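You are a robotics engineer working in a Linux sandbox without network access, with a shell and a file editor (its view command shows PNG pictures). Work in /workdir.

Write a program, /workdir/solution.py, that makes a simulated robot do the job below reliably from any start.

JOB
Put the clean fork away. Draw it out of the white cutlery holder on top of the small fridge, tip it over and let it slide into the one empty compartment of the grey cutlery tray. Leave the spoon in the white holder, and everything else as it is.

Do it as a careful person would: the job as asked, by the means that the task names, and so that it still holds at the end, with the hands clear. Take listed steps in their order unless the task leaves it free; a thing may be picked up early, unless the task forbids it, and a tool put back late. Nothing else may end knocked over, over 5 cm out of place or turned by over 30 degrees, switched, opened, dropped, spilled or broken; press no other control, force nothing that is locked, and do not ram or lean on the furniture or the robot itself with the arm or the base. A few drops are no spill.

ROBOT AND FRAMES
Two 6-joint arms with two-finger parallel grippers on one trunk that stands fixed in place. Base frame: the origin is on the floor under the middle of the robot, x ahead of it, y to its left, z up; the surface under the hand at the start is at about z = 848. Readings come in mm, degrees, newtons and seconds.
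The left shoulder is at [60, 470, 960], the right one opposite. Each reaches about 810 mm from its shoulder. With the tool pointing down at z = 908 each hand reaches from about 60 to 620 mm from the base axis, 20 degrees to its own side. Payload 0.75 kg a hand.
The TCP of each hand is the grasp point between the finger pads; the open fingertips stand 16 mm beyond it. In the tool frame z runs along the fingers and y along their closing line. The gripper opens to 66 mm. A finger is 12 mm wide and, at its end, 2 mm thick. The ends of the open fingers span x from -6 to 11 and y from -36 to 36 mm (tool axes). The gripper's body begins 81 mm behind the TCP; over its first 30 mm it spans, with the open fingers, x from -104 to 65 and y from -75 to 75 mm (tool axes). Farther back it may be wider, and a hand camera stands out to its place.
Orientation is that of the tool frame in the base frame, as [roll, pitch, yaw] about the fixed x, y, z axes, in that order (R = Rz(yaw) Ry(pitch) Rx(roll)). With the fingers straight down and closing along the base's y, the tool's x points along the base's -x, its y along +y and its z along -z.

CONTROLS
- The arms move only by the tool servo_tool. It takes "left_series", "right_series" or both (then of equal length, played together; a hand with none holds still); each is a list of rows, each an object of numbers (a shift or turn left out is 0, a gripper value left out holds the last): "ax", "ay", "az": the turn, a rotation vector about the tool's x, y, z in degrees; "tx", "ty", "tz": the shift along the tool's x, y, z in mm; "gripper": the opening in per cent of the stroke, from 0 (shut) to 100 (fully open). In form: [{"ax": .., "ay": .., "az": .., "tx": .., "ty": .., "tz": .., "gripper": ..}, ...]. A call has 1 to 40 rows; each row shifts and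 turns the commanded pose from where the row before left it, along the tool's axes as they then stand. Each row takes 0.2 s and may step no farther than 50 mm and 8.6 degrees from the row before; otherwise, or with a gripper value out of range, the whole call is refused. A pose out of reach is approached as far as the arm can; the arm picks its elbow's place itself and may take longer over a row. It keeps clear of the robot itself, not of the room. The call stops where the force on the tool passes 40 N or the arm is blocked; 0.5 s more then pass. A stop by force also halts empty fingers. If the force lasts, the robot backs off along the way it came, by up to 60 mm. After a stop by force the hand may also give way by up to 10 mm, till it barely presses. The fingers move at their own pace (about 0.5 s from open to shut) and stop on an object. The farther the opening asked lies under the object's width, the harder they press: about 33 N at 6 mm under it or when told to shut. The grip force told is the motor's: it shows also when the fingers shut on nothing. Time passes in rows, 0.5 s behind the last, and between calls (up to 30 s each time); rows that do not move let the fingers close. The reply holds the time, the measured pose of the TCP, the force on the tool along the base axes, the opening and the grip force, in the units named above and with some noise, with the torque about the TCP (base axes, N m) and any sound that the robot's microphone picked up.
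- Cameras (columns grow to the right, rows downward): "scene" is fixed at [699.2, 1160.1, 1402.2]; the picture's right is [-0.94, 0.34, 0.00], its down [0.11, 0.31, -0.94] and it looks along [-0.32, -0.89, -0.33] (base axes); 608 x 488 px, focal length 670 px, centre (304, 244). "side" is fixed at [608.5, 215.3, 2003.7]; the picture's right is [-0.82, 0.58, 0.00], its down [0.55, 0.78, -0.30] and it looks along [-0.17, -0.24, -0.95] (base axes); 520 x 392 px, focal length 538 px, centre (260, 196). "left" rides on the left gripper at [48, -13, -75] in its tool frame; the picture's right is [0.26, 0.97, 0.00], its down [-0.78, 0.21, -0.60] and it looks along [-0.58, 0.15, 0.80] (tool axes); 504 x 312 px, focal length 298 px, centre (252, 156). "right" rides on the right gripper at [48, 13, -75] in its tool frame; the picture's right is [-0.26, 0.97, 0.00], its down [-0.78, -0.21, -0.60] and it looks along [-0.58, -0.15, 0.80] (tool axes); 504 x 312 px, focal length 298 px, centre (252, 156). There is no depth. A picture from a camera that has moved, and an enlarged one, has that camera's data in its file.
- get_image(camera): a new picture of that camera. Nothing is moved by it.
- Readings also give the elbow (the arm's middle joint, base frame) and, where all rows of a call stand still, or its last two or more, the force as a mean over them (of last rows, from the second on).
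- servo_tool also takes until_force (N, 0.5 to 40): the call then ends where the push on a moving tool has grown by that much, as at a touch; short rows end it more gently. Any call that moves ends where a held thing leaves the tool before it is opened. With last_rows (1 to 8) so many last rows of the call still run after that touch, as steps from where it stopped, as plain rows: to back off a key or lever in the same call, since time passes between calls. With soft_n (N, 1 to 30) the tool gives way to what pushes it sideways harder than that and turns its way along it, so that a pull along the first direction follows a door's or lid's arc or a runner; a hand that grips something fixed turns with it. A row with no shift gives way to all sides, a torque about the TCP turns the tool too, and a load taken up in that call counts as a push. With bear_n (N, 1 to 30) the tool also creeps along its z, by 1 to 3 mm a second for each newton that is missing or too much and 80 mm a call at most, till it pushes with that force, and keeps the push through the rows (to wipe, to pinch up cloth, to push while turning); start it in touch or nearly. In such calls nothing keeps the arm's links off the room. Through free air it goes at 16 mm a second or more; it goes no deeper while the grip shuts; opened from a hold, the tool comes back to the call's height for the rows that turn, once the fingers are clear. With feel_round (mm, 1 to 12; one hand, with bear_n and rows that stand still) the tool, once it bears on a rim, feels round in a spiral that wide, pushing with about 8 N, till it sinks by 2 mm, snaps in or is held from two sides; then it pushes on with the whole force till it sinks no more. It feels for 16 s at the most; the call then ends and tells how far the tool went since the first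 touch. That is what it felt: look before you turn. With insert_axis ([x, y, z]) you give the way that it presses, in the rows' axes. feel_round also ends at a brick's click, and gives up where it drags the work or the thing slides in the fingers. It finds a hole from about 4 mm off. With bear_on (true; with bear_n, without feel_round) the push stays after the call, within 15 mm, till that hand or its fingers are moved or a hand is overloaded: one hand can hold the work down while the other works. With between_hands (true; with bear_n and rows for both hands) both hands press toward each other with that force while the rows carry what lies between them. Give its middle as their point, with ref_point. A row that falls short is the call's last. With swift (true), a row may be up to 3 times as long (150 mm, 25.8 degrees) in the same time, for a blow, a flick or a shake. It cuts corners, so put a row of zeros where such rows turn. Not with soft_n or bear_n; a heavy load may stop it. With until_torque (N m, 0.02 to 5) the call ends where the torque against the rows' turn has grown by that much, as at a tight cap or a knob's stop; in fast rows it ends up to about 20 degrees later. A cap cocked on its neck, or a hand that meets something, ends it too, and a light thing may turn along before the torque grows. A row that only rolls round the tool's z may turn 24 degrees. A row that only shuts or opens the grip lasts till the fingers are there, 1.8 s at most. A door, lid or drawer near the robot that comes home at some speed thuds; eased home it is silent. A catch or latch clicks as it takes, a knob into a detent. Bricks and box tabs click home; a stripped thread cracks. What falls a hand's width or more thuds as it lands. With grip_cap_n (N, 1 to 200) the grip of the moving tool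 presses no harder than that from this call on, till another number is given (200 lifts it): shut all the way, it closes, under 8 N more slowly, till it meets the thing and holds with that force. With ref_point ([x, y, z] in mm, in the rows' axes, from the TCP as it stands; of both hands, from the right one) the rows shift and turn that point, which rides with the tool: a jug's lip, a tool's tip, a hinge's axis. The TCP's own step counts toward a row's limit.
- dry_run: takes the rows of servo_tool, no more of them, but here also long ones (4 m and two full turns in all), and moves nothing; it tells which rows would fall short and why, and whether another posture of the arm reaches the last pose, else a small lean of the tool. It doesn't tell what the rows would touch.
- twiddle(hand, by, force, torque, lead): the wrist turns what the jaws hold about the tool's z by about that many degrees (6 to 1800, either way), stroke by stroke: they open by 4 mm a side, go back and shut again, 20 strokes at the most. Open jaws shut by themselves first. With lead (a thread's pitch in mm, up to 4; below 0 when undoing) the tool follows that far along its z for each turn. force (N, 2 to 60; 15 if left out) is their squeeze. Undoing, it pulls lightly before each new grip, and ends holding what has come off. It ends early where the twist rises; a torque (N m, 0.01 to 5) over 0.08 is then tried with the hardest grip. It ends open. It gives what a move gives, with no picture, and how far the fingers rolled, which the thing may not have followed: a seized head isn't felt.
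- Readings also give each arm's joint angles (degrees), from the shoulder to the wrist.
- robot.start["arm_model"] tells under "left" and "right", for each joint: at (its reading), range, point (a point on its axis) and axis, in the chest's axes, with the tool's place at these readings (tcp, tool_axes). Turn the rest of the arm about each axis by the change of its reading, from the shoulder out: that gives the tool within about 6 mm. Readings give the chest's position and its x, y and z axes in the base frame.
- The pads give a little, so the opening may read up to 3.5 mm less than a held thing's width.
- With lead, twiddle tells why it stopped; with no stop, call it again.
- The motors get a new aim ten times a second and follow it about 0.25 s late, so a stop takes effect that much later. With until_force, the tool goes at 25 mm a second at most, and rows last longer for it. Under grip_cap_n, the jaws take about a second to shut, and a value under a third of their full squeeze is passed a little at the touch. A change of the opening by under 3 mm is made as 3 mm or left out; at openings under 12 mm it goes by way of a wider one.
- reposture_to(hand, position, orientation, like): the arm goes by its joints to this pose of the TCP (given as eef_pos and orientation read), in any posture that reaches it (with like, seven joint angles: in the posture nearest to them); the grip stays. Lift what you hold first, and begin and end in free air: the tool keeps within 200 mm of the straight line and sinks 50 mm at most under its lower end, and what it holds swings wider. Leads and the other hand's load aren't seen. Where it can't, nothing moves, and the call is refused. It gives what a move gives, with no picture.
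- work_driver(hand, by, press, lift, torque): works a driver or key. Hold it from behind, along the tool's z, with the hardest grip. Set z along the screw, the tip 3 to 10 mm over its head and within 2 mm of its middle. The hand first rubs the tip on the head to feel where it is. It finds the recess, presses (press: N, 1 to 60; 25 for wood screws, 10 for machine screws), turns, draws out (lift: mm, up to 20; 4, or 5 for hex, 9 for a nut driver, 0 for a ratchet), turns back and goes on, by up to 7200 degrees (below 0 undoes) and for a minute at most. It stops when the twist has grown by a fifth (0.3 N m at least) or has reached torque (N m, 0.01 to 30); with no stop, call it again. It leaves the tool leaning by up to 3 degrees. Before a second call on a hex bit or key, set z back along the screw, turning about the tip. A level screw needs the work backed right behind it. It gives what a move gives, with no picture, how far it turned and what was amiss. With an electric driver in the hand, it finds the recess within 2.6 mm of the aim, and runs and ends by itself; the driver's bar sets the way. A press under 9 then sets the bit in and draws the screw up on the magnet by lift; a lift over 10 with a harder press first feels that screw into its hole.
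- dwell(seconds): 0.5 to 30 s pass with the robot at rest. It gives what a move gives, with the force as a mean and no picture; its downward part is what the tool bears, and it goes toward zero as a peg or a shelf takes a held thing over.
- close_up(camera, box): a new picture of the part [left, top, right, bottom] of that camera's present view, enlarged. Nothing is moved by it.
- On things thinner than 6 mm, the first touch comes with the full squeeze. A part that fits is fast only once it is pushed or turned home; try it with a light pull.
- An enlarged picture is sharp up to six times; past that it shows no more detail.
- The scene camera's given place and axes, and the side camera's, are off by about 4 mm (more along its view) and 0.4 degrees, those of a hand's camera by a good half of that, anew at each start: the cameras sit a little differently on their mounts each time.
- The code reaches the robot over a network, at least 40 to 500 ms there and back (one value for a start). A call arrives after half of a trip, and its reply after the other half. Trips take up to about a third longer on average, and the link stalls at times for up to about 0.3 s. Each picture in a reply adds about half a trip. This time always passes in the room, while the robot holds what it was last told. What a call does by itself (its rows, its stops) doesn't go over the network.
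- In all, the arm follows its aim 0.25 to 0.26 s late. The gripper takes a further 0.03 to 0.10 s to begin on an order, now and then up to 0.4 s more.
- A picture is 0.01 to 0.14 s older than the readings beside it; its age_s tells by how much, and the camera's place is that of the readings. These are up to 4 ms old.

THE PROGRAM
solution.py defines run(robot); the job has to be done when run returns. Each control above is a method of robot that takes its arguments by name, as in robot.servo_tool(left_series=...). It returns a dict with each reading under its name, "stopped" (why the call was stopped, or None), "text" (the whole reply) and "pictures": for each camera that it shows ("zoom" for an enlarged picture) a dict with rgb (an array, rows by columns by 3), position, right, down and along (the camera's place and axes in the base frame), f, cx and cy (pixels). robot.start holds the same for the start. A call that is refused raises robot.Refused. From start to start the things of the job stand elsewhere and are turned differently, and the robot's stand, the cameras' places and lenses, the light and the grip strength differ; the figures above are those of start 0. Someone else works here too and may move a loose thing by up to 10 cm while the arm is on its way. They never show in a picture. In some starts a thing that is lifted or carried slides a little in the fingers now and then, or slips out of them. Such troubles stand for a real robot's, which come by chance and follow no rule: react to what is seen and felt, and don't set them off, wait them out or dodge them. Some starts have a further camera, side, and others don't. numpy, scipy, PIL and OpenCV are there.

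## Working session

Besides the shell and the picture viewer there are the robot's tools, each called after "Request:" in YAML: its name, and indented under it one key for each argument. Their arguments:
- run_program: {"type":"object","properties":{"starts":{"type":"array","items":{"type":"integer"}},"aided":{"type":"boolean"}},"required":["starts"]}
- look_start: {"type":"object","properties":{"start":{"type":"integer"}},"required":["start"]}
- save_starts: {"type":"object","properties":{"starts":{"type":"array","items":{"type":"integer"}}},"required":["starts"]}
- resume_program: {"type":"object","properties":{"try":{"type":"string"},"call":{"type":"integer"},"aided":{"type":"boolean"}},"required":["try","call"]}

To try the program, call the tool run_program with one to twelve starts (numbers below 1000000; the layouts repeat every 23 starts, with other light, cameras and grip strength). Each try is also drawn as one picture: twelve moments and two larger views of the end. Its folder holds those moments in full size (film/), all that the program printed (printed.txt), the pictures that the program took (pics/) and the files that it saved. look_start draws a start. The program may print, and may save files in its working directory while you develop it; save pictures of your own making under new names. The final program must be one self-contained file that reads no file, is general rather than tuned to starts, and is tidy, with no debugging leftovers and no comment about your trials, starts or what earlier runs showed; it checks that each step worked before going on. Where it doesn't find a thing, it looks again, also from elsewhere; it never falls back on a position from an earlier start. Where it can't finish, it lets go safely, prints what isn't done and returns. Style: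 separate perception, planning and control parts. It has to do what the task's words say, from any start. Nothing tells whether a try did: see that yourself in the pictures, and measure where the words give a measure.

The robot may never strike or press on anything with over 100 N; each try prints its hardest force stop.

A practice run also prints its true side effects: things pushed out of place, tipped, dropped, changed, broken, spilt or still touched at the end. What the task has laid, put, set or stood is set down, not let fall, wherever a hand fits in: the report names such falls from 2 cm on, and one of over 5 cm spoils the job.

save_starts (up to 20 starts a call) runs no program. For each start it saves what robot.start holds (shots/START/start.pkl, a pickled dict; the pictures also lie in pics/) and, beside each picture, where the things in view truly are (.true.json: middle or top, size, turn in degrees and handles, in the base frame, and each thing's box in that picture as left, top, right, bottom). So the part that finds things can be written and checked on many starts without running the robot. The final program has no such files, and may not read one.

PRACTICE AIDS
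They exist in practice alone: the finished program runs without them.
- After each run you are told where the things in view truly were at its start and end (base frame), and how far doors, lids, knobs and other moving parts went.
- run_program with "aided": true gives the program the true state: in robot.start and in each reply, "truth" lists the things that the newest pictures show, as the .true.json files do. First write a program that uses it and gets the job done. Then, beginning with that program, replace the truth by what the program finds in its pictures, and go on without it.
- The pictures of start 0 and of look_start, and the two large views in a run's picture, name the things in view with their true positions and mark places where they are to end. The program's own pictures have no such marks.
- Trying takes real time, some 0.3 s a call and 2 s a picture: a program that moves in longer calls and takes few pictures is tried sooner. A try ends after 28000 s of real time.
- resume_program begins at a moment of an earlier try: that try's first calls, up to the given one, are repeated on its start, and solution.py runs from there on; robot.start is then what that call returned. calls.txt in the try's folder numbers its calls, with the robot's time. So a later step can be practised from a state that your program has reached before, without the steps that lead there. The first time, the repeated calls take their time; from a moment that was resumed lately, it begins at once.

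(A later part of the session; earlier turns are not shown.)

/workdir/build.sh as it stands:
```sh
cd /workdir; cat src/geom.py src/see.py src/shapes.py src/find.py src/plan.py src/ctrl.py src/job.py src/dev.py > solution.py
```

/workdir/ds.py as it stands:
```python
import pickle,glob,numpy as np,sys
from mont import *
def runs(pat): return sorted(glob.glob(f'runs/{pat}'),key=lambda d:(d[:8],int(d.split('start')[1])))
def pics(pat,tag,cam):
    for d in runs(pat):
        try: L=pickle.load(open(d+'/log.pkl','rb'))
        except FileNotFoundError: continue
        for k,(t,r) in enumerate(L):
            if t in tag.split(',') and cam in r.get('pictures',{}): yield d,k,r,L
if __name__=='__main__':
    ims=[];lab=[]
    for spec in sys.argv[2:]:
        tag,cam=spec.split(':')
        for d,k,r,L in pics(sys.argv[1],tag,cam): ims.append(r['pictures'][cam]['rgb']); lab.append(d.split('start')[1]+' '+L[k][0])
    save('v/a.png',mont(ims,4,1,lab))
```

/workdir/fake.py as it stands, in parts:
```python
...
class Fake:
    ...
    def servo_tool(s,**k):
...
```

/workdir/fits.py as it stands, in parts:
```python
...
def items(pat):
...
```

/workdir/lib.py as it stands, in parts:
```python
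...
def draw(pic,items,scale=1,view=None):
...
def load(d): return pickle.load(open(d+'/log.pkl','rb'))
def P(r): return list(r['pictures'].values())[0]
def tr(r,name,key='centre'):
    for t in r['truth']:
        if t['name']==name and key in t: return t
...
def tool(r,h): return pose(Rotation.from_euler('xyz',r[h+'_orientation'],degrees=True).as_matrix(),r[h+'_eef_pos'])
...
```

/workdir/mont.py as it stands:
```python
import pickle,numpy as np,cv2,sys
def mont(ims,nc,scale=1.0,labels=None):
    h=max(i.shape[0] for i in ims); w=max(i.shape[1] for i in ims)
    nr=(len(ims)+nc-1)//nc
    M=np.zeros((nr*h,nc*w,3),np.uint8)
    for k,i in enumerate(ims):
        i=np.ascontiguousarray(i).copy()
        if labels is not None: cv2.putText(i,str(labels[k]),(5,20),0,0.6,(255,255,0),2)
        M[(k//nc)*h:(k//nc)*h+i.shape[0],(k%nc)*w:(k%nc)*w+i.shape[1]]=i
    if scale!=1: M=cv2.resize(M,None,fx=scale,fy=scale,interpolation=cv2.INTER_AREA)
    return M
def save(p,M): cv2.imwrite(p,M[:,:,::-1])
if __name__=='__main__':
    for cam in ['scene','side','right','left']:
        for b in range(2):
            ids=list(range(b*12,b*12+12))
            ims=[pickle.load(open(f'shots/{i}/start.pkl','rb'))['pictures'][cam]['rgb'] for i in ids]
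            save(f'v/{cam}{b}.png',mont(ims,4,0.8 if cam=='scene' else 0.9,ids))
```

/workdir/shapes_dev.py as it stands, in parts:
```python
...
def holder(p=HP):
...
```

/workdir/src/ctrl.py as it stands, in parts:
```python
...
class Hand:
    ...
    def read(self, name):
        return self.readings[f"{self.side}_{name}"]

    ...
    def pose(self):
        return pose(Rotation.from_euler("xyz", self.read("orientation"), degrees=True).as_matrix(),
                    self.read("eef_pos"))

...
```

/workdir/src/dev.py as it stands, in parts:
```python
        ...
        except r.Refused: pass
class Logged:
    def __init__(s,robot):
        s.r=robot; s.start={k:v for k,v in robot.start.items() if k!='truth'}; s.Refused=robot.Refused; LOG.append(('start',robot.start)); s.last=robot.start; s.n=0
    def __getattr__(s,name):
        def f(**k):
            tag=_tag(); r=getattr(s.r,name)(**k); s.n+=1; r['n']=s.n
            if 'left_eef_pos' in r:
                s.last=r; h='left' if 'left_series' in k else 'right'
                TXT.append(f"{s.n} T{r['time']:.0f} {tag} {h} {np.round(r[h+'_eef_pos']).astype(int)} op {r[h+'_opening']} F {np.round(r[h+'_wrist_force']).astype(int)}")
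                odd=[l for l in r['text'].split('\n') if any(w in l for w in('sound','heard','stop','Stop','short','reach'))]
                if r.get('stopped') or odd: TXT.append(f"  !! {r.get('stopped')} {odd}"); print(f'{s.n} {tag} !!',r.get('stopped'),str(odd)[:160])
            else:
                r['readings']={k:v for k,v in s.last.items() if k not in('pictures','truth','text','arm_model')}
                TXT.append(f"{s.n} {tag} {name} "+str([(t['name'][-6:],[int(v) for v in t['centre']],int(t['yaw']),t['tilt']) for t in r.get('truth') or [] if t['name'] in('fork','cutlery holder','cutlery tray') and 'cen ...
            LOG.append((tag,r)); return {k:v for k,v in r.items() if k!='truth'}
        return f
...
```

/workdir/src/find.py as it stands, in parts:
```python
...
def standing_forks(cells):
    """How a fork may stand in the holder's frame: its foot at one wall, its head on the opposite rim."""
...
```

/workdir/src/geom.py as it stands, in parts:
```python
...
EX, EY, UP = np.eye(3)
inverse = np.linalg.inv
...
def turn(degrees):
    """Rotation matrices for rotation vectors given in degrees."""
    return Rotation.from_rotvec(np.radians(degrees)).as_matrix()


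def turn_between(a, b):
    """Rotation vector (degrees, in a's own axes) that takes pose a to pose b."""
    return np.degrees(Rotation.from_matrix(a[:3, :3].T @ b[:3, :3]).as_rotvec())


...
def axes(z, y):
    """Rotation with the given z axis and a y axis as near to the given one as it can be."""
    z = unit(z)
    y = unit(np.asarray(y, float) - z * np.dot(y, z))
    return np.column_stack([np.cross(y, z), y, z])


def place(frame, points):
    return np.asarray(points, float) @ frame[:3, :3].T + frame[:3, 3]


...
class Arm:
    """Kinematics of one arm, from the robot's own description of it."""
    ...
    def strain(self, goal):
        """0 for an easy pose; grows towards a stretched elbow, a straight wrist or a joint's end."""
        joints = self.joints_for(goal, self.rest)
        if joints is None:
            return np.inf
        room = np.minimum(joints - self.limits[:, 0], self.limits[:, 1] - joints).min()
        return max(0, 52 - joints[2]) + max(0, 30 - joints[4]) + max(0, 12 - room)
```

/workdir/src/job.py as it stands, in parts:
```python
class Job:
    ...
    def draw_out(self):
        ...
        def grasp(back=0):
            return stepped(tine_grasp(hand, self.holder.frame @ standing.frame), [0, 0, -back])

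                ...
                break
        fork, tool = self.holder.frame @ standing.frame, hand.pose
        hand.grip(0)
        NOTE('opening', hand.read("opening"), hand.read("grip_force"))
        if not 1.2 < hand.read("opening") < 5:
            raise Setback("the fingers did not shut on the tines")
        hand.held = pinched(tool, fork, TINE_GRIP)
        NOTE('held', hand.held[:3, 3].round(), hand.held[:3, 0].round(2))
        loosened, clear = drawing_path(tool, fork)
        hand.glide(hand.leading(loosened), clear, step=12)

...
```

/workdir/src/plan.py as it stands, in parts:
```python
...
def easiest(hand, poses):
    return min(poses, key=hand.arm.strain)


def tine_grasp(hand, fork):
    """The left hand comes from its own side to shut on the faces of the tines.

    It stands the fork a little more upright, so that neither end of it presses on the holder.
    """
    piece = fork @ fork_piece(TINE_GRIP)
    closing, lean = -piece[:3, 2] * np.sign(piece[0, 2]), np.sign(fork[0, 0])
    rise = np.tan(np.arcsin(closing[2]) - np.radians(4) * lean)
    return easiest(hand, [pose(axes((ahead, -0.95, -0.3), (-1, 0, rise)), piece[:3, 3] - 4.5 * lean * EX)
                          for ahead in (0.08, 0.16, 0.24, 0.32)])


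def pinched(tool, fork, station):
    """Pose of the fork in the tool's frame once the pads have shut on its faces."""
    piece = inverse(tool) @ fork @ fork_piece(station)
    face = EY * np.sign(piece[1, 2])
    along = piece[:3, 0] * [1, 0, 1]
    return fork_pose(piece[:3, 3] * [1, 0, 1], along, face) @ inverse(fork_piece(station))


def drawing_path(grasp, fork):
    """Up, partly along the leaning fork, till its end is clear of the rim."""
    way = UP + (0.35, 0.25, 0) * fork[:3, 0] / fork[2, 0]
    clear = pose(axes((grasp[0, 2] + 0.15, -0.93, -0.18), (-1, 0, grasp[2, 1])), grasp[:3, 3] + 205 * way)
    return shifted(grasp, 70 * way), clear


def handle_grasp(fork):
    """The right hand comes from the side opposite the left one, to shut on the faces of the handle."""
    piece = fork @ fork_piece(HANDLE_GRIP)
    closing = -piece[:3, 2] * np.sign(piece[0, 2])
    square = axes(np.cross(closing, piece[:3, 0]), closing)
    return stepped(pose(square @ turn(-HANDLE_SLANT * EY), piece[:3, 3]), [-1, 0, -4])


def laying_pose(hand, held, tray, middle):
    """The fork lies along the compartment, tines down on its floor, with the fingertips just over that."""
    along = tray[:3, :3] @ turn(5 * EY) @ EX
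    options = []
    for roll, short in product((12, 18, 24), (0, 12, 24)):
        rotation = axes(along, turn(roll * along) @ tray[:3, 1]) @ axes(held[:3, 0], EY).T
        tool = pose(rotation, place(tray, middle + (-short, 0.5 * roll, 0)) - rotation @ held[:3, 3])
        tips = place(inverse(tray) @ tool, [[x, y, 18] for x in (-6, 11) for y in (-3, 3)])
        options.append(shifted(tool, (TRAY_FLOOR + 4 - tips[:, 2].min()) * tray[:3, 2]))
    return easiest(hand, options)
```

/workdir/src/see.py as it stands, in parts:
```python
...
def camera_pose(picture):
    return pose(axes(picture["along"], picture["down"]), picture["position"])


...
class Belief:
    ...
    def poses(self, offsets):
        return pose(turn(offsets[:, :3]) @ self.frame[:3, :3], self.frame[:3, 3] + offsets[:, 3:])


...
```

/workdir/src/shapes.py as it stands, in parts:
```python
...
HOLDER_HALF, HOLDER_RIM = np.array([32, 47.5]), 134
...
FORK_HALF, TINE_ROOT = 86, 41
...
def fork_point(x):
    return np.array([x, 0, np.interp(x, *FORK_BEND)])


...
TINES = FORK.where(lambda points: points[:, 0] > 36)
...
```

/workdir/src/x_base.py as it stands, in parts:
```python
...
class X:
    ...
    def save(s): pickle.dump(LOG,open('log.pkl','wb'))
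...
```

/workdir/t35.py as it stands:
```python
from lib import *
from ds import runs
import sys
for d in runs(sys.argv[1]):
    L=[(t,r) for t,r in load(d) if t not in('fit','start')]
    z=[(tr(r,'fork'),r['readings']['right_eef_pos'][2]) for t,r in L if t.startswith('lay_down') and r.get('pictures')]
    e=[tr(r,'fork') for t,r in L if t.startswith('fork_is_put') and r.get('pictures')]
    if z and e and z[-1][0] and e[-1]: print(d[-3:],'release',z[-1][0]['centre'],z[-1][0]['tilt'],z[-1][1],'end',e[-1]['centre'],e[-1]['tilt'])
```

```bash
cd /workdir; python3 - <<'E'
from lib import *
from ds import runs
for d in runs('01[123]*'):
    L=[(t,r) for t,r in load(d) if t not in('fit','start')]
    h=[tr(r,'fork') for t,r in L if t.startswith('hand_over') and r.get('pictures')]
    h=[x for x in h if x]
    if not h: continue
    import re
    T=open(d+'/trace.txt').read()
    ih=[np.array(re.findall(r'-?\d+\.?\d*',l)[1:7],float) for l in T.split('\n') if '# inhand' in l]
    ih=np.array(ih)
    print(d[5:8],d[-2:],np.int32(h[0]['centre']),h[0]['tilt'],np.int32(h[-1]['centre']),h[-1]['tilt'],'inhand range',np.ptp(ih,axis=0)[:3],np.ptp(ih[:,5]).round(2))
E
```

```text
011 t5 [ 495  -31 1131] 79 [ 494  -31 1135] 79 inhand range [1. 3. 1.] 0.01
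011 t7 [ 497  -24 1144] 84 [ 498  -25 1144] 84 inhand range [2. 1. 1.] 0.02
011 t9 [ 495  -24 1137] 84 [ 495  -24 1136] 84 inhand range [3. 1. 1.] 0.04
011 10 [ 490  -30 1136] 82 [ 489  -29 1140] 82 inhand range [1. 2. 1.] 0.05
011 13 [ 496  -23 1135] 83 [ 496  -23 1140] 82 inhand range [1. 1. 1.] 0.06
011 14 [ 498  -34 1137] 78 [ 497  -33 1142] 78 inhand range [1. 1. 1.] 0.04
012 41 [ 499  -14 1146] 82 [ 500  -15 1146] 82 inhand range [1. 2. 1.] 0.05
012 42 [ 500  -28 1134] 81 [ 501  -28 1136] 81 inhand range [2. 4. 2.] 0.03
012 43 [ 496  -20 1136] 79 [ 494  -20 1139] 80 inhand range [1. 2. 1.] 0.01
012 44 [ 497  -25 1138] 82 [ 497  -25 1139] 82 inhand range [1. 5. 4.] 0.08
012 45 [ 502  -22 1140] 82 [ 503  -23 1140] 82 inhand range [1. 1. 1.] 0.04
012 46 [ 495  -34 1126] 75 [ 496  -34 1126] 75 inhand range [2. 9. 1.] 0.02
012 47 [ 489  -37 1127] 79 [ 489  -37 1127] 79 inhand range [1. 3. 1.] 0.02
012 48 [ 504  -20 1146] 78 [ 504  -21 1146] 78 inhand range [2. 2. 1.] 0.05
012 49 [ 499  -24 1137] 85 [ 500  -23 1140] 84 inhand range [2. 3. 3.] 0.06
012 50 [ 502  -23 1142] 78 [ 503  -23 1142] 78 inhand range [2. 4. 6.] 0.12
012 51 [ 498  -34 1121] 77 [ 497  -33 1124] 77 inhand range [1. 3. 1.] 0.05
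013 40 [ 502  -18 1144] 84 [ 504  -18 1144] 83 inhand range [2. 2. 1.] 0.1
013 44 [ 496  -25 1137] 83 [ 496  -26 1137] 83 inhand range [6. 2. 1.] 0.06
013 52 [ 490  -35 1129] 83 [ 492  -35 1130] 82 inhand range [3. 1. 2.] 0.05
013 53 [ 501  -28 1131] 83 [ 501  -27 1134] 83 inhand range [1. 2. 2.] 0.03
013 54 [ 493  -28 1136] 82 [ 493  -27 1142] 81 inhand range [2. 1. 4.] 0.01
013 55 [ 494  -21 1140] 85 [ 496  -21 1140] 84 inhand range [2. 1. 4.] 0.02
013 56 [ 490  -32 1128] 81 [ 489  -32 1132] 81 inhand range [4. 1. 1.] 0.02
013 57 [ 497  -15 1147] 83 [ 499  -13 1150] 81 inhand range [2. 2. 3.] 0.02
013 58 [ 496  -13 1149] 91 [ 498  -13 1149] 90 inhand range [3. 2. 3.] 0.02
013 59 [ 496  -22 1133] 86 [ 496  -21 1138] 84 inhand range [1. 1. 1.] 0.05
013 60 [ 495  -29 1133] 79 [ 495  -29 1135] 79 inhand range [2. 2. 2.] 0.02
```

```bash
cd /workdir; python3 - <<'E'
s=open('src/plan.py').read()
a=s.index('def drawing_path'); b=s.index('def handle_grasp')
s=s[:a]+'''def drawing_path(hand, grasp, held, cell):
    """The handle's end rises up the middle of the cell, while the hand turns to an easy pose."""
    end = place(held, fork_point(-FORK_HALF))
    options = [axes((ahead, -0.93, -0.18), (-1, 0, rise)) for rise in (-0.17, -0.45) for ahead in (0.25, 0.4)]
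    clear = easiest(hand, [pose(rotation, cell + (-8, 0, HOLDER_RIM + 80) - rotation @ end) for rotation in options])
    rotation = grasp[:3, :3] @ turn(0.25 * turn_between(grasp, clear))
    return pose(rotation, 0.4 * place(grasp, end) + 0.6 * (cell + 125 * UP) - rotation @ end), clear


'''+s[b:]
s=s.replace("for ahead in (0.08, 0.16, 0.24, 0.32)","for ahead in np.arange(0.08, 0.55, 0.08)")
s=s.replace('''    return min(poses, key=hand.arm.strain)''','''    """The first of the poses, unless a later one strains the arm clearly less."""
    return poses[np.argmin([hand.arm.strain(option) + rank for rank, option in enumerate(poses)])]''')
s=s.replace("TRAY_FLOOR + 4 - tips","TRAY_FLOOR + 2 - tips")
open('src/plan.py','w').write(s)
s=open('src/job.py').read()
s=s.replace("drawing_path(tool, fork)","drawing_path(hand, tool, hand.held, place(self.holder.frame, [0, 25 * self.cells[0], 0]))")
open('src/job.py','w').write(s)
s=open('src/dev.py').read()
s=s.replace("class Logged:","""SLIP=None
def slip(s,name,tag,k):
    # emulated slip: opens the grip in the middle of a carrying move
    if not SLIP or name!='servo_tool' or getattr(s,'slipped',0): return None
    h='left' if 'left_series' in k else 'right'; rows=k[h+'_series']
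    if not tag.startswith(SLIP[0]) or len(rows)<SLIP[1] or s.last[h+'_opening']>6: return None
    rnd=np.random.default_rng(int(abs(s.start['left_eef_pos'][0]*1000+s.start['right_eef_pos'][1]*10)))
    i=int(len(rows)*rnd.uniform(*SLIP[2])); s.slipped=1
    rows=rows[:i+2]+[{},{},dict(gripper=0),{}]; rows[i]=dict(rows[i],gripper=14)
    r=s.r.servo_tool(**{h+'_series':rows}); r['stopped']='emulated in row %d: the held thing left the tool'%i
    return r
class Logged:""").replace("r=getattr(s.r,name)(**k);","r=slip(s,name,tag,k) or getattr(s.r,name)(**k);")
open('src/dev.py','w').write(s)
E
sed -i "s/^SLIP=.*/SLIP=('draw_out',10,(0.15,0.55))/" src/dev.py; sh build.sh
python3 - <<'E'
from lib import *
S=pickle.load(open('shots/0/start.pkl','rb'))
class H: pass
h=H(); h.arm=Arm(S,'left'); h.camera=inverse(tool(S,'left'))@camera_pose(S['pictures']['left'])
for hx,hy in((515,60),(650,110),(645,60),(610,10),(610,147),(700,50),(450,100),(620,-60)):
    out=[]
    for b in standing_forks((1,)):
        f=pose(np.eye(3),(hx,hy,850))@b.frame; g=tine_grasp(h,f); held=pinched(g,f,66); p=drawing_path(h,g,held,np.array([hx,hy+25,850.]))
        out+=[h.arm.strain(x) for x in(g,*p)]
        if hx==650:
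            cr=[]
            for a,c in((g,p[0]),p):
                for t in(0,.25,.5,.75):
                    T=pose(a[:3,:3]@turn(t*turn_between(a,c)),a[:3,3]*(1-t)+c[:3,3]*t)@held
                    P_=place(T,[fork_point(x) for x in range(-86,87)])-[hx,hy,850]
                    if P_[0,2]<134: cr.append((P_[0].round().astype(int).tolist(),P_[np.argmin(abs(P_[:,2]-134)),:2].round().astype(int).tolist()))
            print('   ',cr,p[1][:3,3].round())
    print(hx,hy,np.round(out))
E
```

```text
515 60 [0 0 0 0 0 0 0 0 0 0 0 0]
    [([-22, 39, 15], [27, 26]), ([-19, 37, 31], [23, 27]), ([-15, 35, 48], [21, 27]), ([-12, 33, 64], [15, 26]), ([-9, 31, 81], [7, 23]), ([-9, 31, 110], [-5, 26])] [ 593.   90. 1198.]
    [([-2, 19, 7], [30, 25]), ([-2, 20, 25], [17, 22]), ([-2, 21, 42], [6, 19]), ([-1, 22, 60], [2, 19]), ([-1, 22, 78], [1, 21]), ([-3, 24, 110], [-4, 23])] [ 595.  123. 1208.]
    [([26, 22, 15], [-25, 26]), ([22, 23, 32], [-16, 27]), ([18, 23, 48], [-8, 28]), ([14, 23, 65], [-7, 28]), ([10, 24, 81], [-8, 27]), ([6, 24, 114], [-2, 26])] [ 580.  150. 1201.]
    [([15, 24, 12], [-27, 26]), ([13, 24, 29], [-29, 26]), ([11, 24, 46], [-30, 26]), ([8, 24, 63], [-27, 26]), ([6, 25, 80], [-18, 26]), ([2, 25, 113], [-6, 25])] [ 591.  140. 1205.]
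650 110 [2. 7. 0. 0. 0. 0. 0. 0. 0. 0. 0. 0.]
645 60 [ 9. 15.  0.  6.  7.  4.  0.  0.  0.  0.  0.  0.]
610 10 [2. 8. 0. 0. 1. 1. 0. 0. 0. 0. 0. 0.]
610 147 [0. 0. 0. 1. 0. 0. 0. 0. 0. 0. 0. 0.]
700 50 [inf inf  7. inf inf inf  4.  0.  0.  2.  0. 21.]
450 100 [0 0 0 0 0 0 0 0 0 0 0 0]
620 -60 [inf inf  5. inf inf 26.  0.  0.  1.  0.  0.  9.]
```

Request:
run_program:
  starts: [47,100203,200417,300529,400638,500741,600852,700963]
  aided: true

```text
start 47: the program ran to its end; ended at 106 s after 60 calls; force stops 0; side effects: none; picture: runs/014_start47/film.png
truly, at the start (base frame, mm): fork middle [522.0, 136.0, 947.0], turned 160.0 degrees; cutlery tray top [561.0, -122.0, 854.0], turned 90.0 degrees; tablespoon middle [520.0, 95.0, 951.0], turned -175.0 degrees; bottle opener middle [386.0, -250.0, 866.0], turned 94.0 degrees; teaspoon middle [502.0, -1.0, 861.0], turned 180.0 degrees; spoon middle [548.0, -197.0, 863.0], turned 179.0 degrees; cutlery tray middle [528.0, -170.0, 870.0], turned 90.0 degrees; spoon middle [578.0, -240.0, 863.0], turned -179.0 degrees; spoon middle [562.0, -278.0, 885.0], turned 89.0 degrees; cutlery holder middle [528.0, 110.0, 917.0], turned 90.0 degrees; teaspoon middle [618.0, -52.0, 861.0], turned -180.0 degrees; teaspoon middle [620.0, -22.0, 861.0], turned -180.0 degrees
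truly, at the end (base frame, mm): fork middle [550.0, -108.0, 861.0], turned 6.0 degrees; cutlery tray top [561.0, -122.0, 854.0], turned 90.0 degrees; tablespoon middle [519.0, 95.0, 951.0], turned -176.0 degrees; bottle opener middle [386.0, -250.0, 866.0], turned 94.0 degrees; cutlery tray middle [528.0, -170.0, 870.0], turned 90.0 degrees; spoon middle [548.0, -197.0, 863.0], turned 179.0 degrees; teaspoon middle [502.0, -1.0, 861.0], turned 180.0 degrees; spoon middle [578.0, -240.0, 863.0], turned -179.0 degrees; spoon middle [562.0, -278.0, 885.0], turned 89.0 degrees; teaspoon middle [618.0, -52.0, 861.0], turned -180.0 degrees; teaspoon middle [620.0, -22.0, 861.0], turned -180.0 degrees; cutlery holder middle [528.0, 111.0, 917.0], turned 89.0 degrees

start 100203: the program ran to its end; ended at 105 s after 59 calls; force stops 0; side effects: none; picture: runs/014_start100203/film.png
truly, at the start (base frame, mm): fork middle [535.0, 136.0, 947.0], turned 160.0 degrees; cutlery tray top [574.0, -122.0, 854.0], turned 90.0 degrees; tablespoon middle [533.0, 95.0, 951.0], turned -175.0 degrees; bottle opener middle [399.0, -250.0, 866.0], turned 94.0 degrees; teaspoon middle [515.0, -1.0, 861.0], turned 180.0 degrees; spoon middle [561.0, -197.0, 863.0], turned 179.0 degrees; cutlery tray middle [541.0, -170.0, 870.0], turned 90.0 degrees; cutlery holder middle [541.0, 110.0, 917.0], turned 90.0 degrees; spoon middle [591.0, -240.0, 863.0], turned -179.0 degrees; spoon middle [575.0, -278.0, 885.0], turned 89.0 degrees; teaspoon middle [631.0, -52.0, 861.0], turned -180.0 degrees; teaspoon middle [633.0, -22.0, 861.0], turned -180.0 degrees
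truly, at the end (base frame, mm): fork middle [554.0, -113.0, 861.0], turned 3.0 degrees; cutlery tray top [573.0, -123.0, 854.0], turned 90.0 degrees; tablespoon middle [533.0, 95.0, 951.0], turned -175.0 degrees; bottle opener middle [399.0, -251.0, 866.0], turned 94.0 degrees; spoon middle [561.0, -198.0, 863.0], turned 179.0 degrees; cutlery tray middle [541.0, -171.0, 870.0], turned 90.0 degrees; teaspoon middle [514.0, -2.0, 861.0], turned -180.0 degrees; spoon middle [591.0, -241.0, 863.0], turned -179.0 degrees; spoon middle [574.0, -279.0, 885.0], turned 89.0 degrees; teaspoon middle [630.0, -53.0, 861.0], turned -180.0 degrees; teaspoon middle [632.0, -23.0, 861.0], turned -180.0 degrees; cutlery holder middle [541.0, 111.0, 917.0], turned 89.0 degrees

start 200417: the program ran to its end; ended at 105 s after 54 calls; force stops 0; side effects: none; picture: runs/014_start200417/film.png
truly, at the start (base frame, mm): fork middle [547.0, 136.0, 947.0], turned 160.0 degrees; cutlery tray top [586.0, -122.0, 854.0], turned 90.0 degrees; tablespoon middle [545.0, 95.0, 951.0], turned -175.0 degrees; bottle opener middle [411.0, -250.0, 866.0], turned 94.0 degrees; spoon middle [573.0, -197.0, 863.0], turned 179.0 degrees; cutlery tray middle [553.0, -170.0, 870.0], turned 90.0 degrees; teaspoon middle [527.0, -1.0, 861.0], turned 180.0 degrees; spoon middle [603.0, -240.0, 863.0], turned -179.0 degrees; spoon middle [587.0, -278.0, 885.0], turned 89.0 degrees; teaspoon middle [643.0, -52.0, 861.0], turned -180.0 degrees; cutlery holder middle [553.0, 110.0, 917.0], turned 90.0 degrees; teaspoon middle [645.0, -22.0, 861.0], turned -180.0 degrees
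truly, at the end (base frame, mm): fork middle [575.0, -117.0, 861.0], turned 2.0 degrees; cutlery tray top [586.0, -122.0, 854.0], turned 90.0 degrees; tablespoon middle [544.0, 96.0, 951.0], turned -174.0 degrees; bottle opener middle [411.0, -250.0, 866.0], turned 94.0 degrees; spoon middle [573.0, -197.0, 863.0], turned 179.0 degrees; cutlery tray middle [553.0, -170.0, 870.0], turned 90.0 degrees; teaspoon middle [527.0, -1.0, 861.0], turned 180.0 degrees; spoon middle [603.0, -240.0, 863.0], turned -179.0 degrees; spoon middle [587.0, -278.0, 885.0], turned 89.0 degrees; teaspoon middle [643.0, -52.0, 861.0], turned -180.0 degrees; teaspoon middle [645.0, -22.0, 861.0], turned -180.0 degrees; cutlery holder middle [551.0, 111.0, 917.0], turned 91.0 degrees
truly, parts that move: light switch rocker turns from -7 (shut) to 7 (open) degrees: 7 at the start, 7 to 7 on the way, 7 at the end

start 300529: the program ran to its end; ended at 117 s after 61 calls; force stops 0; side effects: none; picture: runs/014_start300529/film.png
truly, at the start (base frame, mm): fork middle [601.0, 36.0, 947.0], turned 160.0 degrees; cutlery tray top [640.0, -222.0, 854.0], turned 90.0 degrees; tablespoon middle [599.0, -5.0, 951.0], turned -175.0 degrees; bottle opener middle [465.0, -350.0, 866.0], turned 94.0 degrees; teaspoon middle [581.0, -101.0, 861.0], turned 180.0 degrees; spoon middle [627.0, -297.0, 863.0], turned 179.0 degrees; cutlery tray middle [607.0, -270.0, 870.0], turned 90.0 degrees; cutlery holder middle [607.0, 10.0, 917.0], turned 90.0 degrees; spoon middle [657.0, -340.0, 863.0], turned -179.0 degrees; spoon middle [641.0, -378.0, 885.0], turned 89.0 degrees; teaspoon middle [697.0, -152.0, 861.0], turned -180.0 degrees; teaspoon middle [699.0, -122.0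, 861.0], turned -180.0 degrees
truly, at the end (base frame, mm): fork middle [631.0, -215.0, 861.0], turned 2.0 degrees; cutlery tray top [640.0, -222.0, 854.0], turned 90.0 degrees; tablespoon middle [599.0, -5.0, 951.0], turned -173.0 degrees; bottle opener middle [465.0, -350.0, 866.0], turned 94.0 degrees; cutlery tray middle [607.0, -270.0, 870.0], turned 90.0 degrees; spoon middle [627.0, -297.0, 863.0], turned 179.0 degrees; teaspoon middle [581.0, -101.0, 861.0], turned 180.0 degrees; spoon middle [657.0, -340.0, 863.0], turned -179.0 degrees; spoon middle [641.0, -378.0, 885.0], turned 89.0 degrees; teaspoon middle [697.0, -152.0, 861.0], turned -180.0 degrees; teaspoon middle [699.0, -122.0, 861.0], turned -180.0 degrees; cutlery holder middle [607.0, 11.0, 917.0], turned 89.0 degrees

start 400638: the program ran to its end; ended at 93 s after 60 calls; force stops 0; side effects: none; picture: runs/014_start400638/film.png
truly, at the start (base frame, mm): fork middle [522.0, 136.0, 947.0], turned 160.0 degrees; cutlery tray top [561.0, -122.0, 854.0], turned 90.0 degrees; tablespoon middle [520.0, 95.0, 951.0], turned -175.0 degrees; bottle opener middle [386.0, -250.0, 866.0], turned 94.0 degrees; teaspoon middle [502.0, -1.0, 861.0], turned 180.0 degrees; cutlery tray middle [528.0, -170.0, 870.0], turned 90.0 degrees; spoon middle [548.0, -197.0, 863.0], turned 179.0 degrees; cutlery holder middle [528.0, 110.0, 917.0], turned 90.0 degrees; spoon middle [578.0, -240.0, 863.0], turned -179.0 degrees; spoon middle [562.0, -278.0, 885.0], turned 89.0 degrees; teaspoon middle [618.0, -52.0, 861.0], turned -180.0 degrees; teaspoon middle [620.0, -22.0, 861.0], turned -180.0 degrees
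truly, at the end (base frame, mm): fork middle [554.0, -108.0, 861.0], turned 5.0 degrees; cutlery tray top [561.0, -122.0, 854.0], turned 90.0 degrees; tablespoon middle [520.0, 95.0, 951.0], turned -175.0 degrees; bottle opener middle [386.0, -250.0, 866.0], turned 94.0 degrees; cutlery tray middle [528.0, -170.0, 870.0], turned 90.0 degrees; spoon middle [548.0, -197.0, 863.0], turned 179.0 degrees; teaspoon middle [502.0, -1.0, 861.0], turned 180.0 degrees; spoon middle [578.0, -240.0, 863.0], turned -179.0 degrees; spoon middle [562.0, -278.0, 885.0], turned 89.0 degrees; teaspoon middle [618.0, -52.0, 861.0], turned -180.0 degrees; teaspoon middle [620.0, -22.0, 861.0], turned -180.0 degrees; cutlery holder middle [528.0, 110.0, 917.0], turned 90.0 degrees

start 500741: the program ran to its end; ended at 103 s after 61 calls; force stops 0; side effects: none; picture: runs/014_start500741/film.png
truly, at the start (base frame, mm): fork middle [639.0, 136.0, 947.0], turned 160.0 degrees; cutlery tray top [678.0, -122.0, 854.0], turned 90.0 degrees; tablespoon middle [637.0, 95.0, 951.0], turned -175.0 degrees; bottle opener middle [503.0, -250.0, 866.0], turned 94.0 degrees; spoon middle [665.0, -197.0, 863.0], turned 179.0 degrees; teaspoon middle [619.0, -1.0, 861.0], turned 180.0 degrees; cutlery tray middle [645.0, -170.0, 870.0], turned 90.0 degrees; spoon middle [695.0, -240.0, 863.0], turned -179.0 degrees; spoon middle [679.0, -278.0, 885.0], turned 89.0 degrees
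truly, at the end (base frame, mm): fork middle [648.0, -108.0, 861.0], turned 1.0 degrees; cutlery tray top [678.0, -122.0, 854.0], turned 90.0 degrees; tablespoon middle [637.0, 96.0, 951.0], turned -176.0 degrees; bottle opener middle [503.0, -250.0, 866.0], turned 94.0 degrees; cutlery tray middle [645.0, -170.0, 870.0], turned 90.0 degrees; spoon middle [665.0, -197.0, 863.0], turned 179.0 degrees; teaspoon middle [619.0, -1.0, 861.0], turned 180.0 degrees; spoon middle [695.0, -240.0, 863.0], turned -179.0 degrees; spoon middle [679.0, -278.0, 885.0], turned 89.0 degrees; teaspoon middle [735.0, -52.0, 861.0], turned -180.0 degrees; teaspoon middle [737.0, -22.0, 861.0], turned -180.0 degrees; cutlery holder middle [645.0, 111.0, 917.0], turned 89.0 degrees
truly, parts that move: light switch rocker turns from -7 (shut) to 7 (open) degrees: 7 at the start, 7 to 7 on the way, 7 at the end

start 600852: the program ran to its end; ended at 102 s after 67 calls; force stops 0; side effects: none; picture: runs/014_start600852/film.png
truly, at the start (base frame, mm): fork middle [530.0, 136.0, 947.0], turned 160.0 degrees; cutlery tray top [569.0, -122.0, 854.0], turned 90.0 degrees; tablespoon middle [528.0, 95.0, 951.0], turned -175.0 degrees; bottle opener middle [394.0, -250.0, 866.0], turned 94.0 degrees; spoon middle [556.0, -197.0, 863.0], turned 179.0 degrees; cutlery tray middle [536.0, -170.0, 870.0], turned 90.0 degrees; teaspoon middle [510.0, -1.0, 861.0], turned -180.0 degrees; spoon middle [586.0, -240.0, 863.0], turned -179.0 degrees; spoon middle [570.0, -278.0, 885.0], turned 89.0 degrees; teaspoon middle [626.0, -52.0, 861.0], turned -180.0 degrees; teaspoon middle [628.0, -22.0, 861.0], turned -180.0 degrees; cutlery holder middle [536.0, 110.0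, 917.0], turned 90.0 degrees
truly, at the end (base frame, mm): fork middle [562.0, -109.0, 861.0], turned -1.0 degrees; cutlery tray top [568.0, -125.0, 854.0], turned 90.0 degrees; tablespoon middle [528.0, 95.0, 951.0], turned -175.0 degrees; bottle opener middle [394.0, -253.0, 866.0], turned 94.0 degrees; cutlery tray middle [536.0, -173.0, 870.0], turned 90.0 degrees; spoon middle [556.0, -200.0, 863.0], turned 179.0 degrees; teaspoon middle [509.0, -3.0, 861.0], turned -180.0 degrees; spoon middle [586.0, -242.0, 863.0], turned -179.0 degrees; spoon middle [570.0, -282.0, 885.0], turned 89.0 degrees; teaspoon middle [625.0, -55.0, 861.0], turned -180.0 degrees; teaspoon middle [627.0, -26.0, 861.0], turned -180.0 degrees; cutlery holder middle [536.0, 111.0, 917.0], turned 90.0 degrees

start 700963: the program ran to its end; ended at 99 s after 56 calls; force stops 0; side effects: none; picture: runs/014_start700963/film.png
truly, at the start (base frame, mm): fork middle [535.0, 136.0, 947.0], turned 160.0 degrees; cutlery tray top [574.0, -122.0, 854.0], turned 90.0 degrees; tablespoon middle [533.0, 95.0, 951.0], turned -175.0 degrees; bottle opener middle [399.0, -250.0, 866.0], turned 94.0 degrees; spoon middle [561.0, -197.0, 863.0], turned 179.0 degrees; cutlery tray middle [541.0, -170.0, 870.0], turned 90.0 degrees; teaspoon middle [515.0, -1.0, 861.0], turned 180.0 degrees; spoon middle [591.0, -240.0, 863.0], turned -179.0 degrees; spoon middle [575.0, -278.0, 885.0], turned 89.0 degrees; teaspoon middle [631.0, -52.0, 861.0], turned -180.0 degrees; cutlery holder middle [541.0, 110.0, 917.0], turned 90.0 degrees; teaspoon middle [633.0, -22.0, 861.0], turned -180.0 degrees
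truly, at the end (base frame, mm): fork middle [564.0, -114.0, 861.0], turned 4.0 degrees; cutlery tray top [573.0, -123.0, 854.0], turned 90.0 degrees; tablespoon middle [533.0, 95.0, 951.0], turned -175.0 degrees; bottle opener middle [399.0, -251.0, 866.0], turned 94.0 degrees; spoon middle [561.0, -197.0, 863.0], turned 179.0 degrees; cutlery tray middle [541.0, -171.0, 870.0], turned 90.0 degrees; teaspoon middle [514.0, -2.0, 861.0], turned -180.0 degrees; spoon middle [591.0, -240.0, 863.0], turned -179.0 degrees; spoon middle [574.0, -279.0, 885.0], turned 89.0 degrees; teaspoon middle [630.0, -52.0, 861.0], turned -180.0 degrees; teaspoon middle [632.0, -22.0, 861.0], turned -180.0 degrees; cutlery holder middle [541.0, 110.0, 917.0], turned 90.0 degrees
```

```bash
cd /workdir; sed -i "s/getattr(s,'slipped',0)/'slipped' in s.__dict__/" src/dev.py; sh build.sh; python3 t35.py '014*'; grep -h '# standing' runs/014*/trace.txt | cut -c1-40
```

```text
t47 release [552.0, -107.0, 880.0] 102 879.6 end [550.0, -108.0, 861.0] 125
203 release [556.0, -112.0, 869.0] 105 871.6 end [554.0, -113.0, 861.0] 125
417 release [577.0, -116.0, 874.0] 105 879.0 end [575.0, -117.0, 861.0] 125
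529 release [633.0, -214.0, 879.0] 103 880.0 end [631.0, -215.0, 861.0] 125
638 release [555.0, -107.0, 873.0] 105 879.5 end [554.0, -108.0, 861.0] 125
741 release [650.0, -109.0, 872.0] 118 879.3 end [648.0, -108.0, 861.0] 125
852 release [565.0, -108.0, 877.0] 103 874.8 end [562.0, -109.0, 861.0] 125
963 release [565.0, -112.0, 869.0] 103 871.8 end [564.0, -114.0, 861.0] 125
   # standing 0.21 [-7. 22. 96.] [-0.4  
   # standing 0.24 [-5. 24. 96.] [-0.39 
   # standing 0.23 [-5. 24. 98.] [-0.4  
   # standing 0.26 [-7. 25. 96.] [-0.39 
   # standing 0.21 [-7. 24. 96.] [-0.4  
   # standing 0.27 [-6. 25. 98.] [-0.41 
   # standing 0.23 [-7. 24. 96.] [-0.4  
   # standing 0.26 [-5. 24. 98.] [-0.41 
```

Request:
run_program:
  starts: [61,62,63,66,72,74]
  aided: true

```text
start 61: the program ran to its end; ended at 143 s after 85 calls; force stops 0; side effects: none; picture: runs/015_start61/film.png
truly, at the start (base frame, mm): fork middle [535.0, 136.0, 947.0], turned 160.0 degrees; cutlery tray top [574.0, -122.0, 854.0], turned 90.0 degrees; tablespoon middle [533.0, 95.0, 951.0], turned -175.0 degrees; bottle opener middle [399.0, -250.0, 866.0], turned 94.0 degrees; teaspoon middle [515.0, -1.0, 861.0], turned -180.0 degrees; spoon middle [561.0, -197.0, 863.0], turned 179.0 degrees; cutlery tray middle [541.0, -170.0, 870.0], turned 90.0 degrees; cutlery holder middle [541.0, 110.0, 917.0], turned 90.0 degrees; spoon middle [591.0, -240.0, 863.0], turned -179.0 degrees; spoon middle [575.0, -278.0, 885.0], turned 89.0 degrees; teaspoon middle [631.0, -52.0, 861.0], turned -180.0 degrees; teaspoon middle [633.0, -22.0, 861.0], turned -180.0 degrees
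truly, at the end (base frame, mm): fork middle [562.0, -112.0, 861.0], turned 1.0 degrees; cutlery tray top [572.0, -126.0, 854.0], turned 90.0 degrees; tablespoon middle [527.0, 95.0, 951.0], turned -171.0 degrees; bottle opener middle [398.0, -254.0, 866.0], turned 94.0 degrees; spoon middle [560.0, -200.0, 863.0], turned 179.0 degrees; cutlery tray middle [540.0, -173.0, 870.0], turned 90.0 degrees; teaspoon middle [513.0, -4.0, 861.0], turned -180.0 degrees; spoon middle [590.0, -243.0, 863.0], turned -179.0 degrees; spoon middle [574.0, -281.0, 885.0], turned 89.0 degrees; teaspoon middle [629.0, -54.0, 861.0], turned -180.0 degrees; teaspoon middle [631.0, -25.0, 861.0], turned -180.0 degrees; cutlery holder middle [535.0, 114.0, 917.0], turned 89.0 degrees
18 draw_out:758 !! emulated in row 8: the held thing left the tool []
Setback: emulated in row 8: the held thing left the tool

start 62: the program crashed; ended at 47 s after 31 calls; force stops 0; side effects: none; picture: runs/015_start62/film.png
truly, at the start (base frame, mm): fork middle [603.0, 36.0, 947.0], turned 160.0 degrees; cutlery tray top [642.0, -222.0, 854.0], turned 90.0 degrees; tablespoon middle [601.0, -5.0, 951.0], turned -175.0 degrees; teaspoon middle [583.0, -101.0, 861.0], turned 180.0 degrees; bottle opener middle [467.0, -350.0, 866.0], turned 94.0 degrees; cutlery holder middle [609.0, 10.0, 917.0], turned 90.0 degrees; cutlery tray middle [609.0, -270.0, 870.0], turned 90.0 degrees
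truly, at the end (base frame, mm): fork middle [599.0, 34.0, 948.0], turned 151.0 degrees; cutlery tray top [642.0, -222.0, 854.0], turned 90.0 degrees; tablespoon middle [601.0, -5.0, 951.0], turned -176.0 degrees; cutlery holder middle [609.0, 10.0, 917.0], turned 89.0 degrees; teaspoon middle [583.0, -101.0, 861.0], turned 180.0 degrees; teaspoon middle [701.0, -122.0, 861.0], turned -180.0 degrees; teaspoon middle [699.0, -152.0, 861.0], turned -180.0 degrees; bottle opener middle [467.0, -350.0, 866.0], turned 94.0 degrees; cutlery tray middle [609.0, -270.0, 870.0], turned 90.0 degrees; spoon middle [629.0, -297.0, 863.0], turned 179.0 degrees; spoon middle [659.0, -340.0, 863.0], turned -179.0 degrees; spoon middle [643.0, -378.0, 885.0], turned 89.0 degrees
25 draw_out:758 !! emulated in row 2: the held thing left the tool []
Setback: emulated in row 2: the held thing left the tool
Traceback (most recent call last):
  File "solution.py", line 924, in run
    try: _run(ROBOT[0])
         ~~~~^^^^^^^^^^
  File "solution.py", line 865, in run
    job.clear_hands()
    ~~~~~~~~~~~~~~~^^
  File "solution.py", line 857, in clear_hands
    hand.retire()
    ~~~~~~~~~~~^^
  File "solution.py", line 652, in retire
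    self.let_go()
    ~~~~~~~~~~~^^
  File "solution.py", line 648, in let_go
    self.grip(max(20, self.read("opening")))
    ~~~~~~~~~^^^^^^^^^^^^^^^^^^^^^^^^^^^^^^^
  File "solution.py", line 644, in grip
    self.play([self.aim] * 2, opening)
    ~~~~~~~~~^^^^^^^^^^^^^^^^^^^^^^^^^
  File "solution.py", line 589, in play
    reply = self.robot.servo_tool(**{f"{self.side}_series": rows[first:first + 40]}, **options)
  File "solution.py", line 903, in f
    tag=_tag(); r=slip(s,name,tag,k) or getattr(s.r,name)(**k); s.n+=1; r['n']=s.n
                                        ~~~~~~~~~~~~~~~~~^^^^^
Refused: 100.15151515151514 is not a number from 0 to 100

start 63: the program ran to its end; ended at 160 s after 85 calls; force stops 0; side effects: none; picture: runs/015_start63/film.png
truly, at the start (base frame, mm): fork middle [562.0, 136.0, 947.0], turned 160.0 degrees; cutlery tray top [601.0, -122.0, 854.0], turned 90.0 degrees; tablespoon middle [560.0, 95.0, 951.0], turned -175.0 degrees; bottle opener middle [426.0, -250.0, 866.0], turned 94.0 degrees; teaspoon middle [542.0, -1.0, 861.0], turned 180.0 degrees; spoon middle [588.0, -197.0, 863.0], turned 179.0 degrees; cutlery tray middle [568.0, -170.0, 870.0], turned 90.0 degrees; cutlery holder middle [568.0, 110.0, 917.0], turned 90.0 degrees; spoon middle [618.0, -240.0, 863.0], turned -179.0 degrees; spoon middle [602.0, -278.0, 885.0], turned 89.0 degrees; teaspoon middle [658.0, -52.0, 861.0], turned -180.0 degrees; teaspoon middle [660.0, -22.0, 861.0], turned -180.0 degrees
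truly, at the end (base frame, mm): fork middle [583.0, -112.0, 861.0], turned 2.0 degrees; cutlery tray top [598.0, -125.0, 854.0], turned 91.0 degrees; tablespoon middle [557.0, 96.0, 951.0], turned -175.0 degrees; bottle opener middle [424.0, -254.0, 866.0], turned 95.0 degrees; cutlery tray middle [566.0, -173.0, 870.0], turned 91.0 degrees; spoon middle [586.0, -199.0, 863.0], turned 180.0 degrees; teaspoon middle [538.0, -4.0, 861.0], turned -179.0 degrees; spoon middle [616.0, -242.0, 863.0], turned -178.0 degrees; spoon middle [600.0, -280.0, 885.0], turned 90.0 degrees; teaspoon middle [654.0, -54.0, 861.0], turned -179.0 degrees; teaspoon middle [656.0, -24.0, 861.0], turned -179.0 degrees; cutlery holder middle [565.0, 111.0, 917.0], turned 89.0 degrees
truly, parts that move: light switch rocker turns from -7 (shut) to 7 (open) degrees: 7 at the start, 7 to 7 on the way, 7 at the end
20 draw_out:758 !! emulated in row 2: the held thing left the tool []
Setback: emulated in row 2: the held thing left the tool

start 66: the program ran to its end; ended at 96 s after 68 calls; force stops 0; side effects: none; picture: runs/015_start66/film.png
truly, at the start (base frame, mm): fork middle [603.0, 36.0, 947.0], turned 160.0 degrees; cutlery tray top [642.0, -222.0, 854.0], turned 90.0 degrees; tablespoon middle [601.0, -5.0, 951.0], turned -175.0 degrees; bottle opener middle [467.0, -350.0, 866.0], turned 94.0 degrees; teaspoon middle [583.0, -101.0, 861.0], turned 180.0 degrees; cutlery holder middle [609.0, 10.0, 917.0], turned 90.0 degrees; cutlery tray middle [609.0, -270.0, 870.0], turned 90.0 degrees; spoon middle [629.0, -297.0, 863.0], turned 179.0 degrees; spoon middle [659.0, -340.0, 863.0], turned -179.0 degrees; spoon middle [643.0, -378.0, 885.0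], turned 89.0 degrees; teaspoon middle [699.0, -152.0, 861.0], turned -180.0 degrees; teaspoon middle [701.0, -122.0, 861.0], turned -180.0 degrees
truly, at the end (base frame, mm): fork middle [591.0, 27.0, 950.0], turned -174.0 degrees; cutlery tray top [642.0, -222.0, 854.0], turned 90.0 degrees; tablespoon middle [597.0, -2.0, 951.0], turned -172.0 degrees; cutlery holder middle [604.0, 14.0, 917.0], turned 92.0 degrees; teaspoon middle [583.0, -101.0, 861.0], turned 180.0 degrees; bottle opener middle [467.0, -350.0, 866.0], turned 94.0 degrees; teaspoon middle [701.0, -122.0, 861.0], turned -180.0 degrees; teaspoon middle [699.0, -152.0, 861.0], turned -180.0 degrees; spoon middle [629.0, -297.0, 863.0], turned 179.0 degrees; cutlery tray middle [609.0, -270.0, 870.0], turned 90.0 degrees; spoon middle [659.0, -340.0, 863.0], turned -179.0 degrees
18 draw_out:758 !! emulated in row 5: the held thing left the tool []
Setback: emulated in row 5: the held thing left the tool
Setback: the fork does not show in the holder
Setback: the fork does not show in the holder
Setback: the fork does not show in the holder
Not done

start 72: the program ran to its end; ended at 135 s after 87 calls; force stops 0; side effects: none; picture: runs/015_start72/film.png
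truly, at the start (base frame, mm): fork middle [606.0, 174.0, 941.0], turned 152.0 degrees; cutlery tray top [643.0, -90.0, 854.0], turned 90.0 degrees; tablespoon middle [602.0, 137.0, 948.0], turned 172.0 degrees; bottle opener middle [468.0, -218.0, 866.0], turned 94.0 degrees; cutlery holder middle [610.0, 147.0, 914.0], turned 90.0 degrees; teaspoon middle [584.0, 31.0, 861.0], turned 180.0 degrees; spoon middle [630.0, -165.0, 863.0], turned 179.0 degrees; cutlery tray middle [610.0, -138.0, 870.0], turned 90.0 degrees; spoon middle [660.0, -208.0, 863.0], turned -179.0 degrees; spoon middle [644.0, -246.0, 885.0], turned 89.0 degrees
truly, at the end (base frame, mm): fork middle [611.0, -84.0, 861.0], turned 1.0 degrees; cutlery tray top [643.0, -90.0, 854.0], turned 90.0 degrees; tablespoon middle [602.0, 137.0, 948.0], turned 172.0 degrees; bottle opener middle [468.0, -218.0, 866.0], turned 94.0 degrees; spoon middle [630.0, -165.0, 863.0], turned 179.0 degrees; cutlery tray middle [610.0, -138.0, 870.0], turned 90.0 degrees; teaspoon middle [584.0, 31.0, 861.0], turned 180.0 degrees; spoon middle [660.0, -208.0, 863.0], turned -179.0 degrees; spoon middle [644.0, -246.0, 885.0], turned 89.0 degrees; teaspoon middle [700.0, -20.0, 861.0], turned -180.0 degrees; teaspoon middle [702.0, 10.0, 861.0], turned -180.0 degrees; cutlery holder middle [610.0, 147.0, 914.0], turned 90.0 degrees
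25 draw_out:758 !! emulated in row 3: the held thing left the tool []
Setback: emulated in row 3: the held thing left the tool

start 74: the program ran to its end; ended at 142 s after 88 calls; force stops 0; side effects: none; picture: runs/015_start74/film.png
truly, at the start (base frame, mm): fork middle [639.0, 86.0, 947.0], turned 160.0 degrees; cutlery tray top [678.0, -172.0, 854.0], turned 90.0 degrees; tablespoon middle [637.0, 45.0, 951.0], turned -175.0 degrees; bottle opener middle [503.0, -300.0, 866.0], turned 94.0 degrees; teaspoon middle [619.0, -51.0, 861.0], turned 180.0 degrees
truly, at the end (base frame, mm): fork middle [674.0, -158.0, 861.0], turned 2.0 degrees; cutlery tray top [678.0, -172.0, 854.0], turned 90.0 degrees; tablespoon middle [637.0, 48.0, 951.0], turned -173.0 degrees; bottle opener middle [503.0, -300.0, 866.0], turned 94.0 degrees; cutlery tray middle [645.0, -220.0, 870.0], turned 90.0 degrees; spoon middle [665.0, -247.0, 863.0], turned 179.0 degrees; teaspoon middle [619.0, -51.0, 861.0], turned 180.0 degrees; spoon middle [695.0, -290.0, 863.0], turned -179.0 degrees; spoon middle [679.0, -328.0, 885.0], turned 89.0 degrees; teaspoon middle [735.0, -102.0, 861.0], turned -180.0 degrees; teaspoon middle [737.0, -72.0, 861.0], turned -180.0 degrees; cutlery holder middle [644.0, 64.0, 917.0], turned 92.0 degrees
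truly, parts that move: light switch rocker turns from -7 (shut) to 7 (open) degrees: 7 at the start, 7 to 7 on the way, 7 at the end
22 draw_out:758 !! emulated in row 2: the held thing left the tool []
Setback: emulated in row 2: the held thing left the tool
```

```bash
cd /workdir; for s in 61 63 66 72 74; do echo == $s; grep -m1 -A0 'get_image.*fork' <(sed -n '/emulated/,$p' runs/015_start$s/trace.txt) | cut -c1-110; sed -n '/emulated/,$p' runs/015_start$s/trace.txt | grep '# standing\|# opening' ; sed -n '/emulated/,$p' runs/015_start$s/trace.txt | grep 'fit TINES' | awk '{printf "%s ",$6}'; echo; done; python3 - <<'E'
from lib import *
from fits import items
ims=[];lab=[]
for d,tag,r,fits in items('015*'):
    T=[f for f in fits if f['shape']=='TINES']
    if T and r['n']>22 and len(ims)<12:
        f=max(T,key=lambda f:f['gain']); F=camera_pose(P(r))@inverse(f['cameras'][-1])@f['frame']
        ims.append(draw(P(r),[(TINES,F)])); lab.append(d[-2:]+' #%d %.2f'%(r['n'],f['gain']))
save('v/a.png',mont(ims,4,1,lab))
E
```

```text
== 61
20  get_image [('fork', [536, 135, 946], 156, 64), ('holder', [539, 111, 917], 89, 0), ('y tray', [541, -170, 
   # standing 0.25 [-5. 23. 98.] [-0.4   0.2   0.89] [ 0.9  -0.08  0.42]
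   # opening 2.60 21.80
0.02 0.02 0.24 0.24 0.01 0.02 0.25 0.15 
== 63
22  get_image [('fork', [564, 134, 946], 158, 66), ('holder', [568, 110, 917], 90, 0), ('y tray', [568, -170, 
   # standing 0.25 [-5. 24. 95.] [-0.4   0.17  0.9 ] [ 0.91 -0.01  0.4 ]
   # opening 2.70 32.50
0.03 0.04 0.23 0.21 0.02 0.01 0.25 0.14 
== 66
20  get_image [('fork', [591, 27, 950], -174, 72), ('holder', [604, 14, 917], 92, 0), ('y tray', [609, -270, 8
0.03 0.03 0.11 0.09 0.03 0.03 0.10 0.07 0.02 0.02 0.11 0.08 
== 72
27  get_image [('fork', [606, 174, 940], 152, 64), ('holder', [610, 147, 914], 90, 5), ('y tray', [610, -138, 
   # standing 0.22 [-6. 24. 97.] [-0.4   0.16  0.9 ] [ 0.91 -0.06  0.42]
   # opening 2.90 32.80
0.04 0.03 0.25 0.23 0.01 0.03 0.22 0.14 
== 74
24  get_image [('fork', [640, 88, 947], 164, 66), ('holder', [645, 61, 918], 92, 1), ('y tray', [645, -220, 87
   # standing 0.26 [-5. 24. 96.] [-0.41  0.14  0.9 ] [ 0.91 -0.01  0.42]
   # opening 2.90 28.40
0.04 0.04 0.24 0.19 0.02 0.02 0.26 0.16 
```

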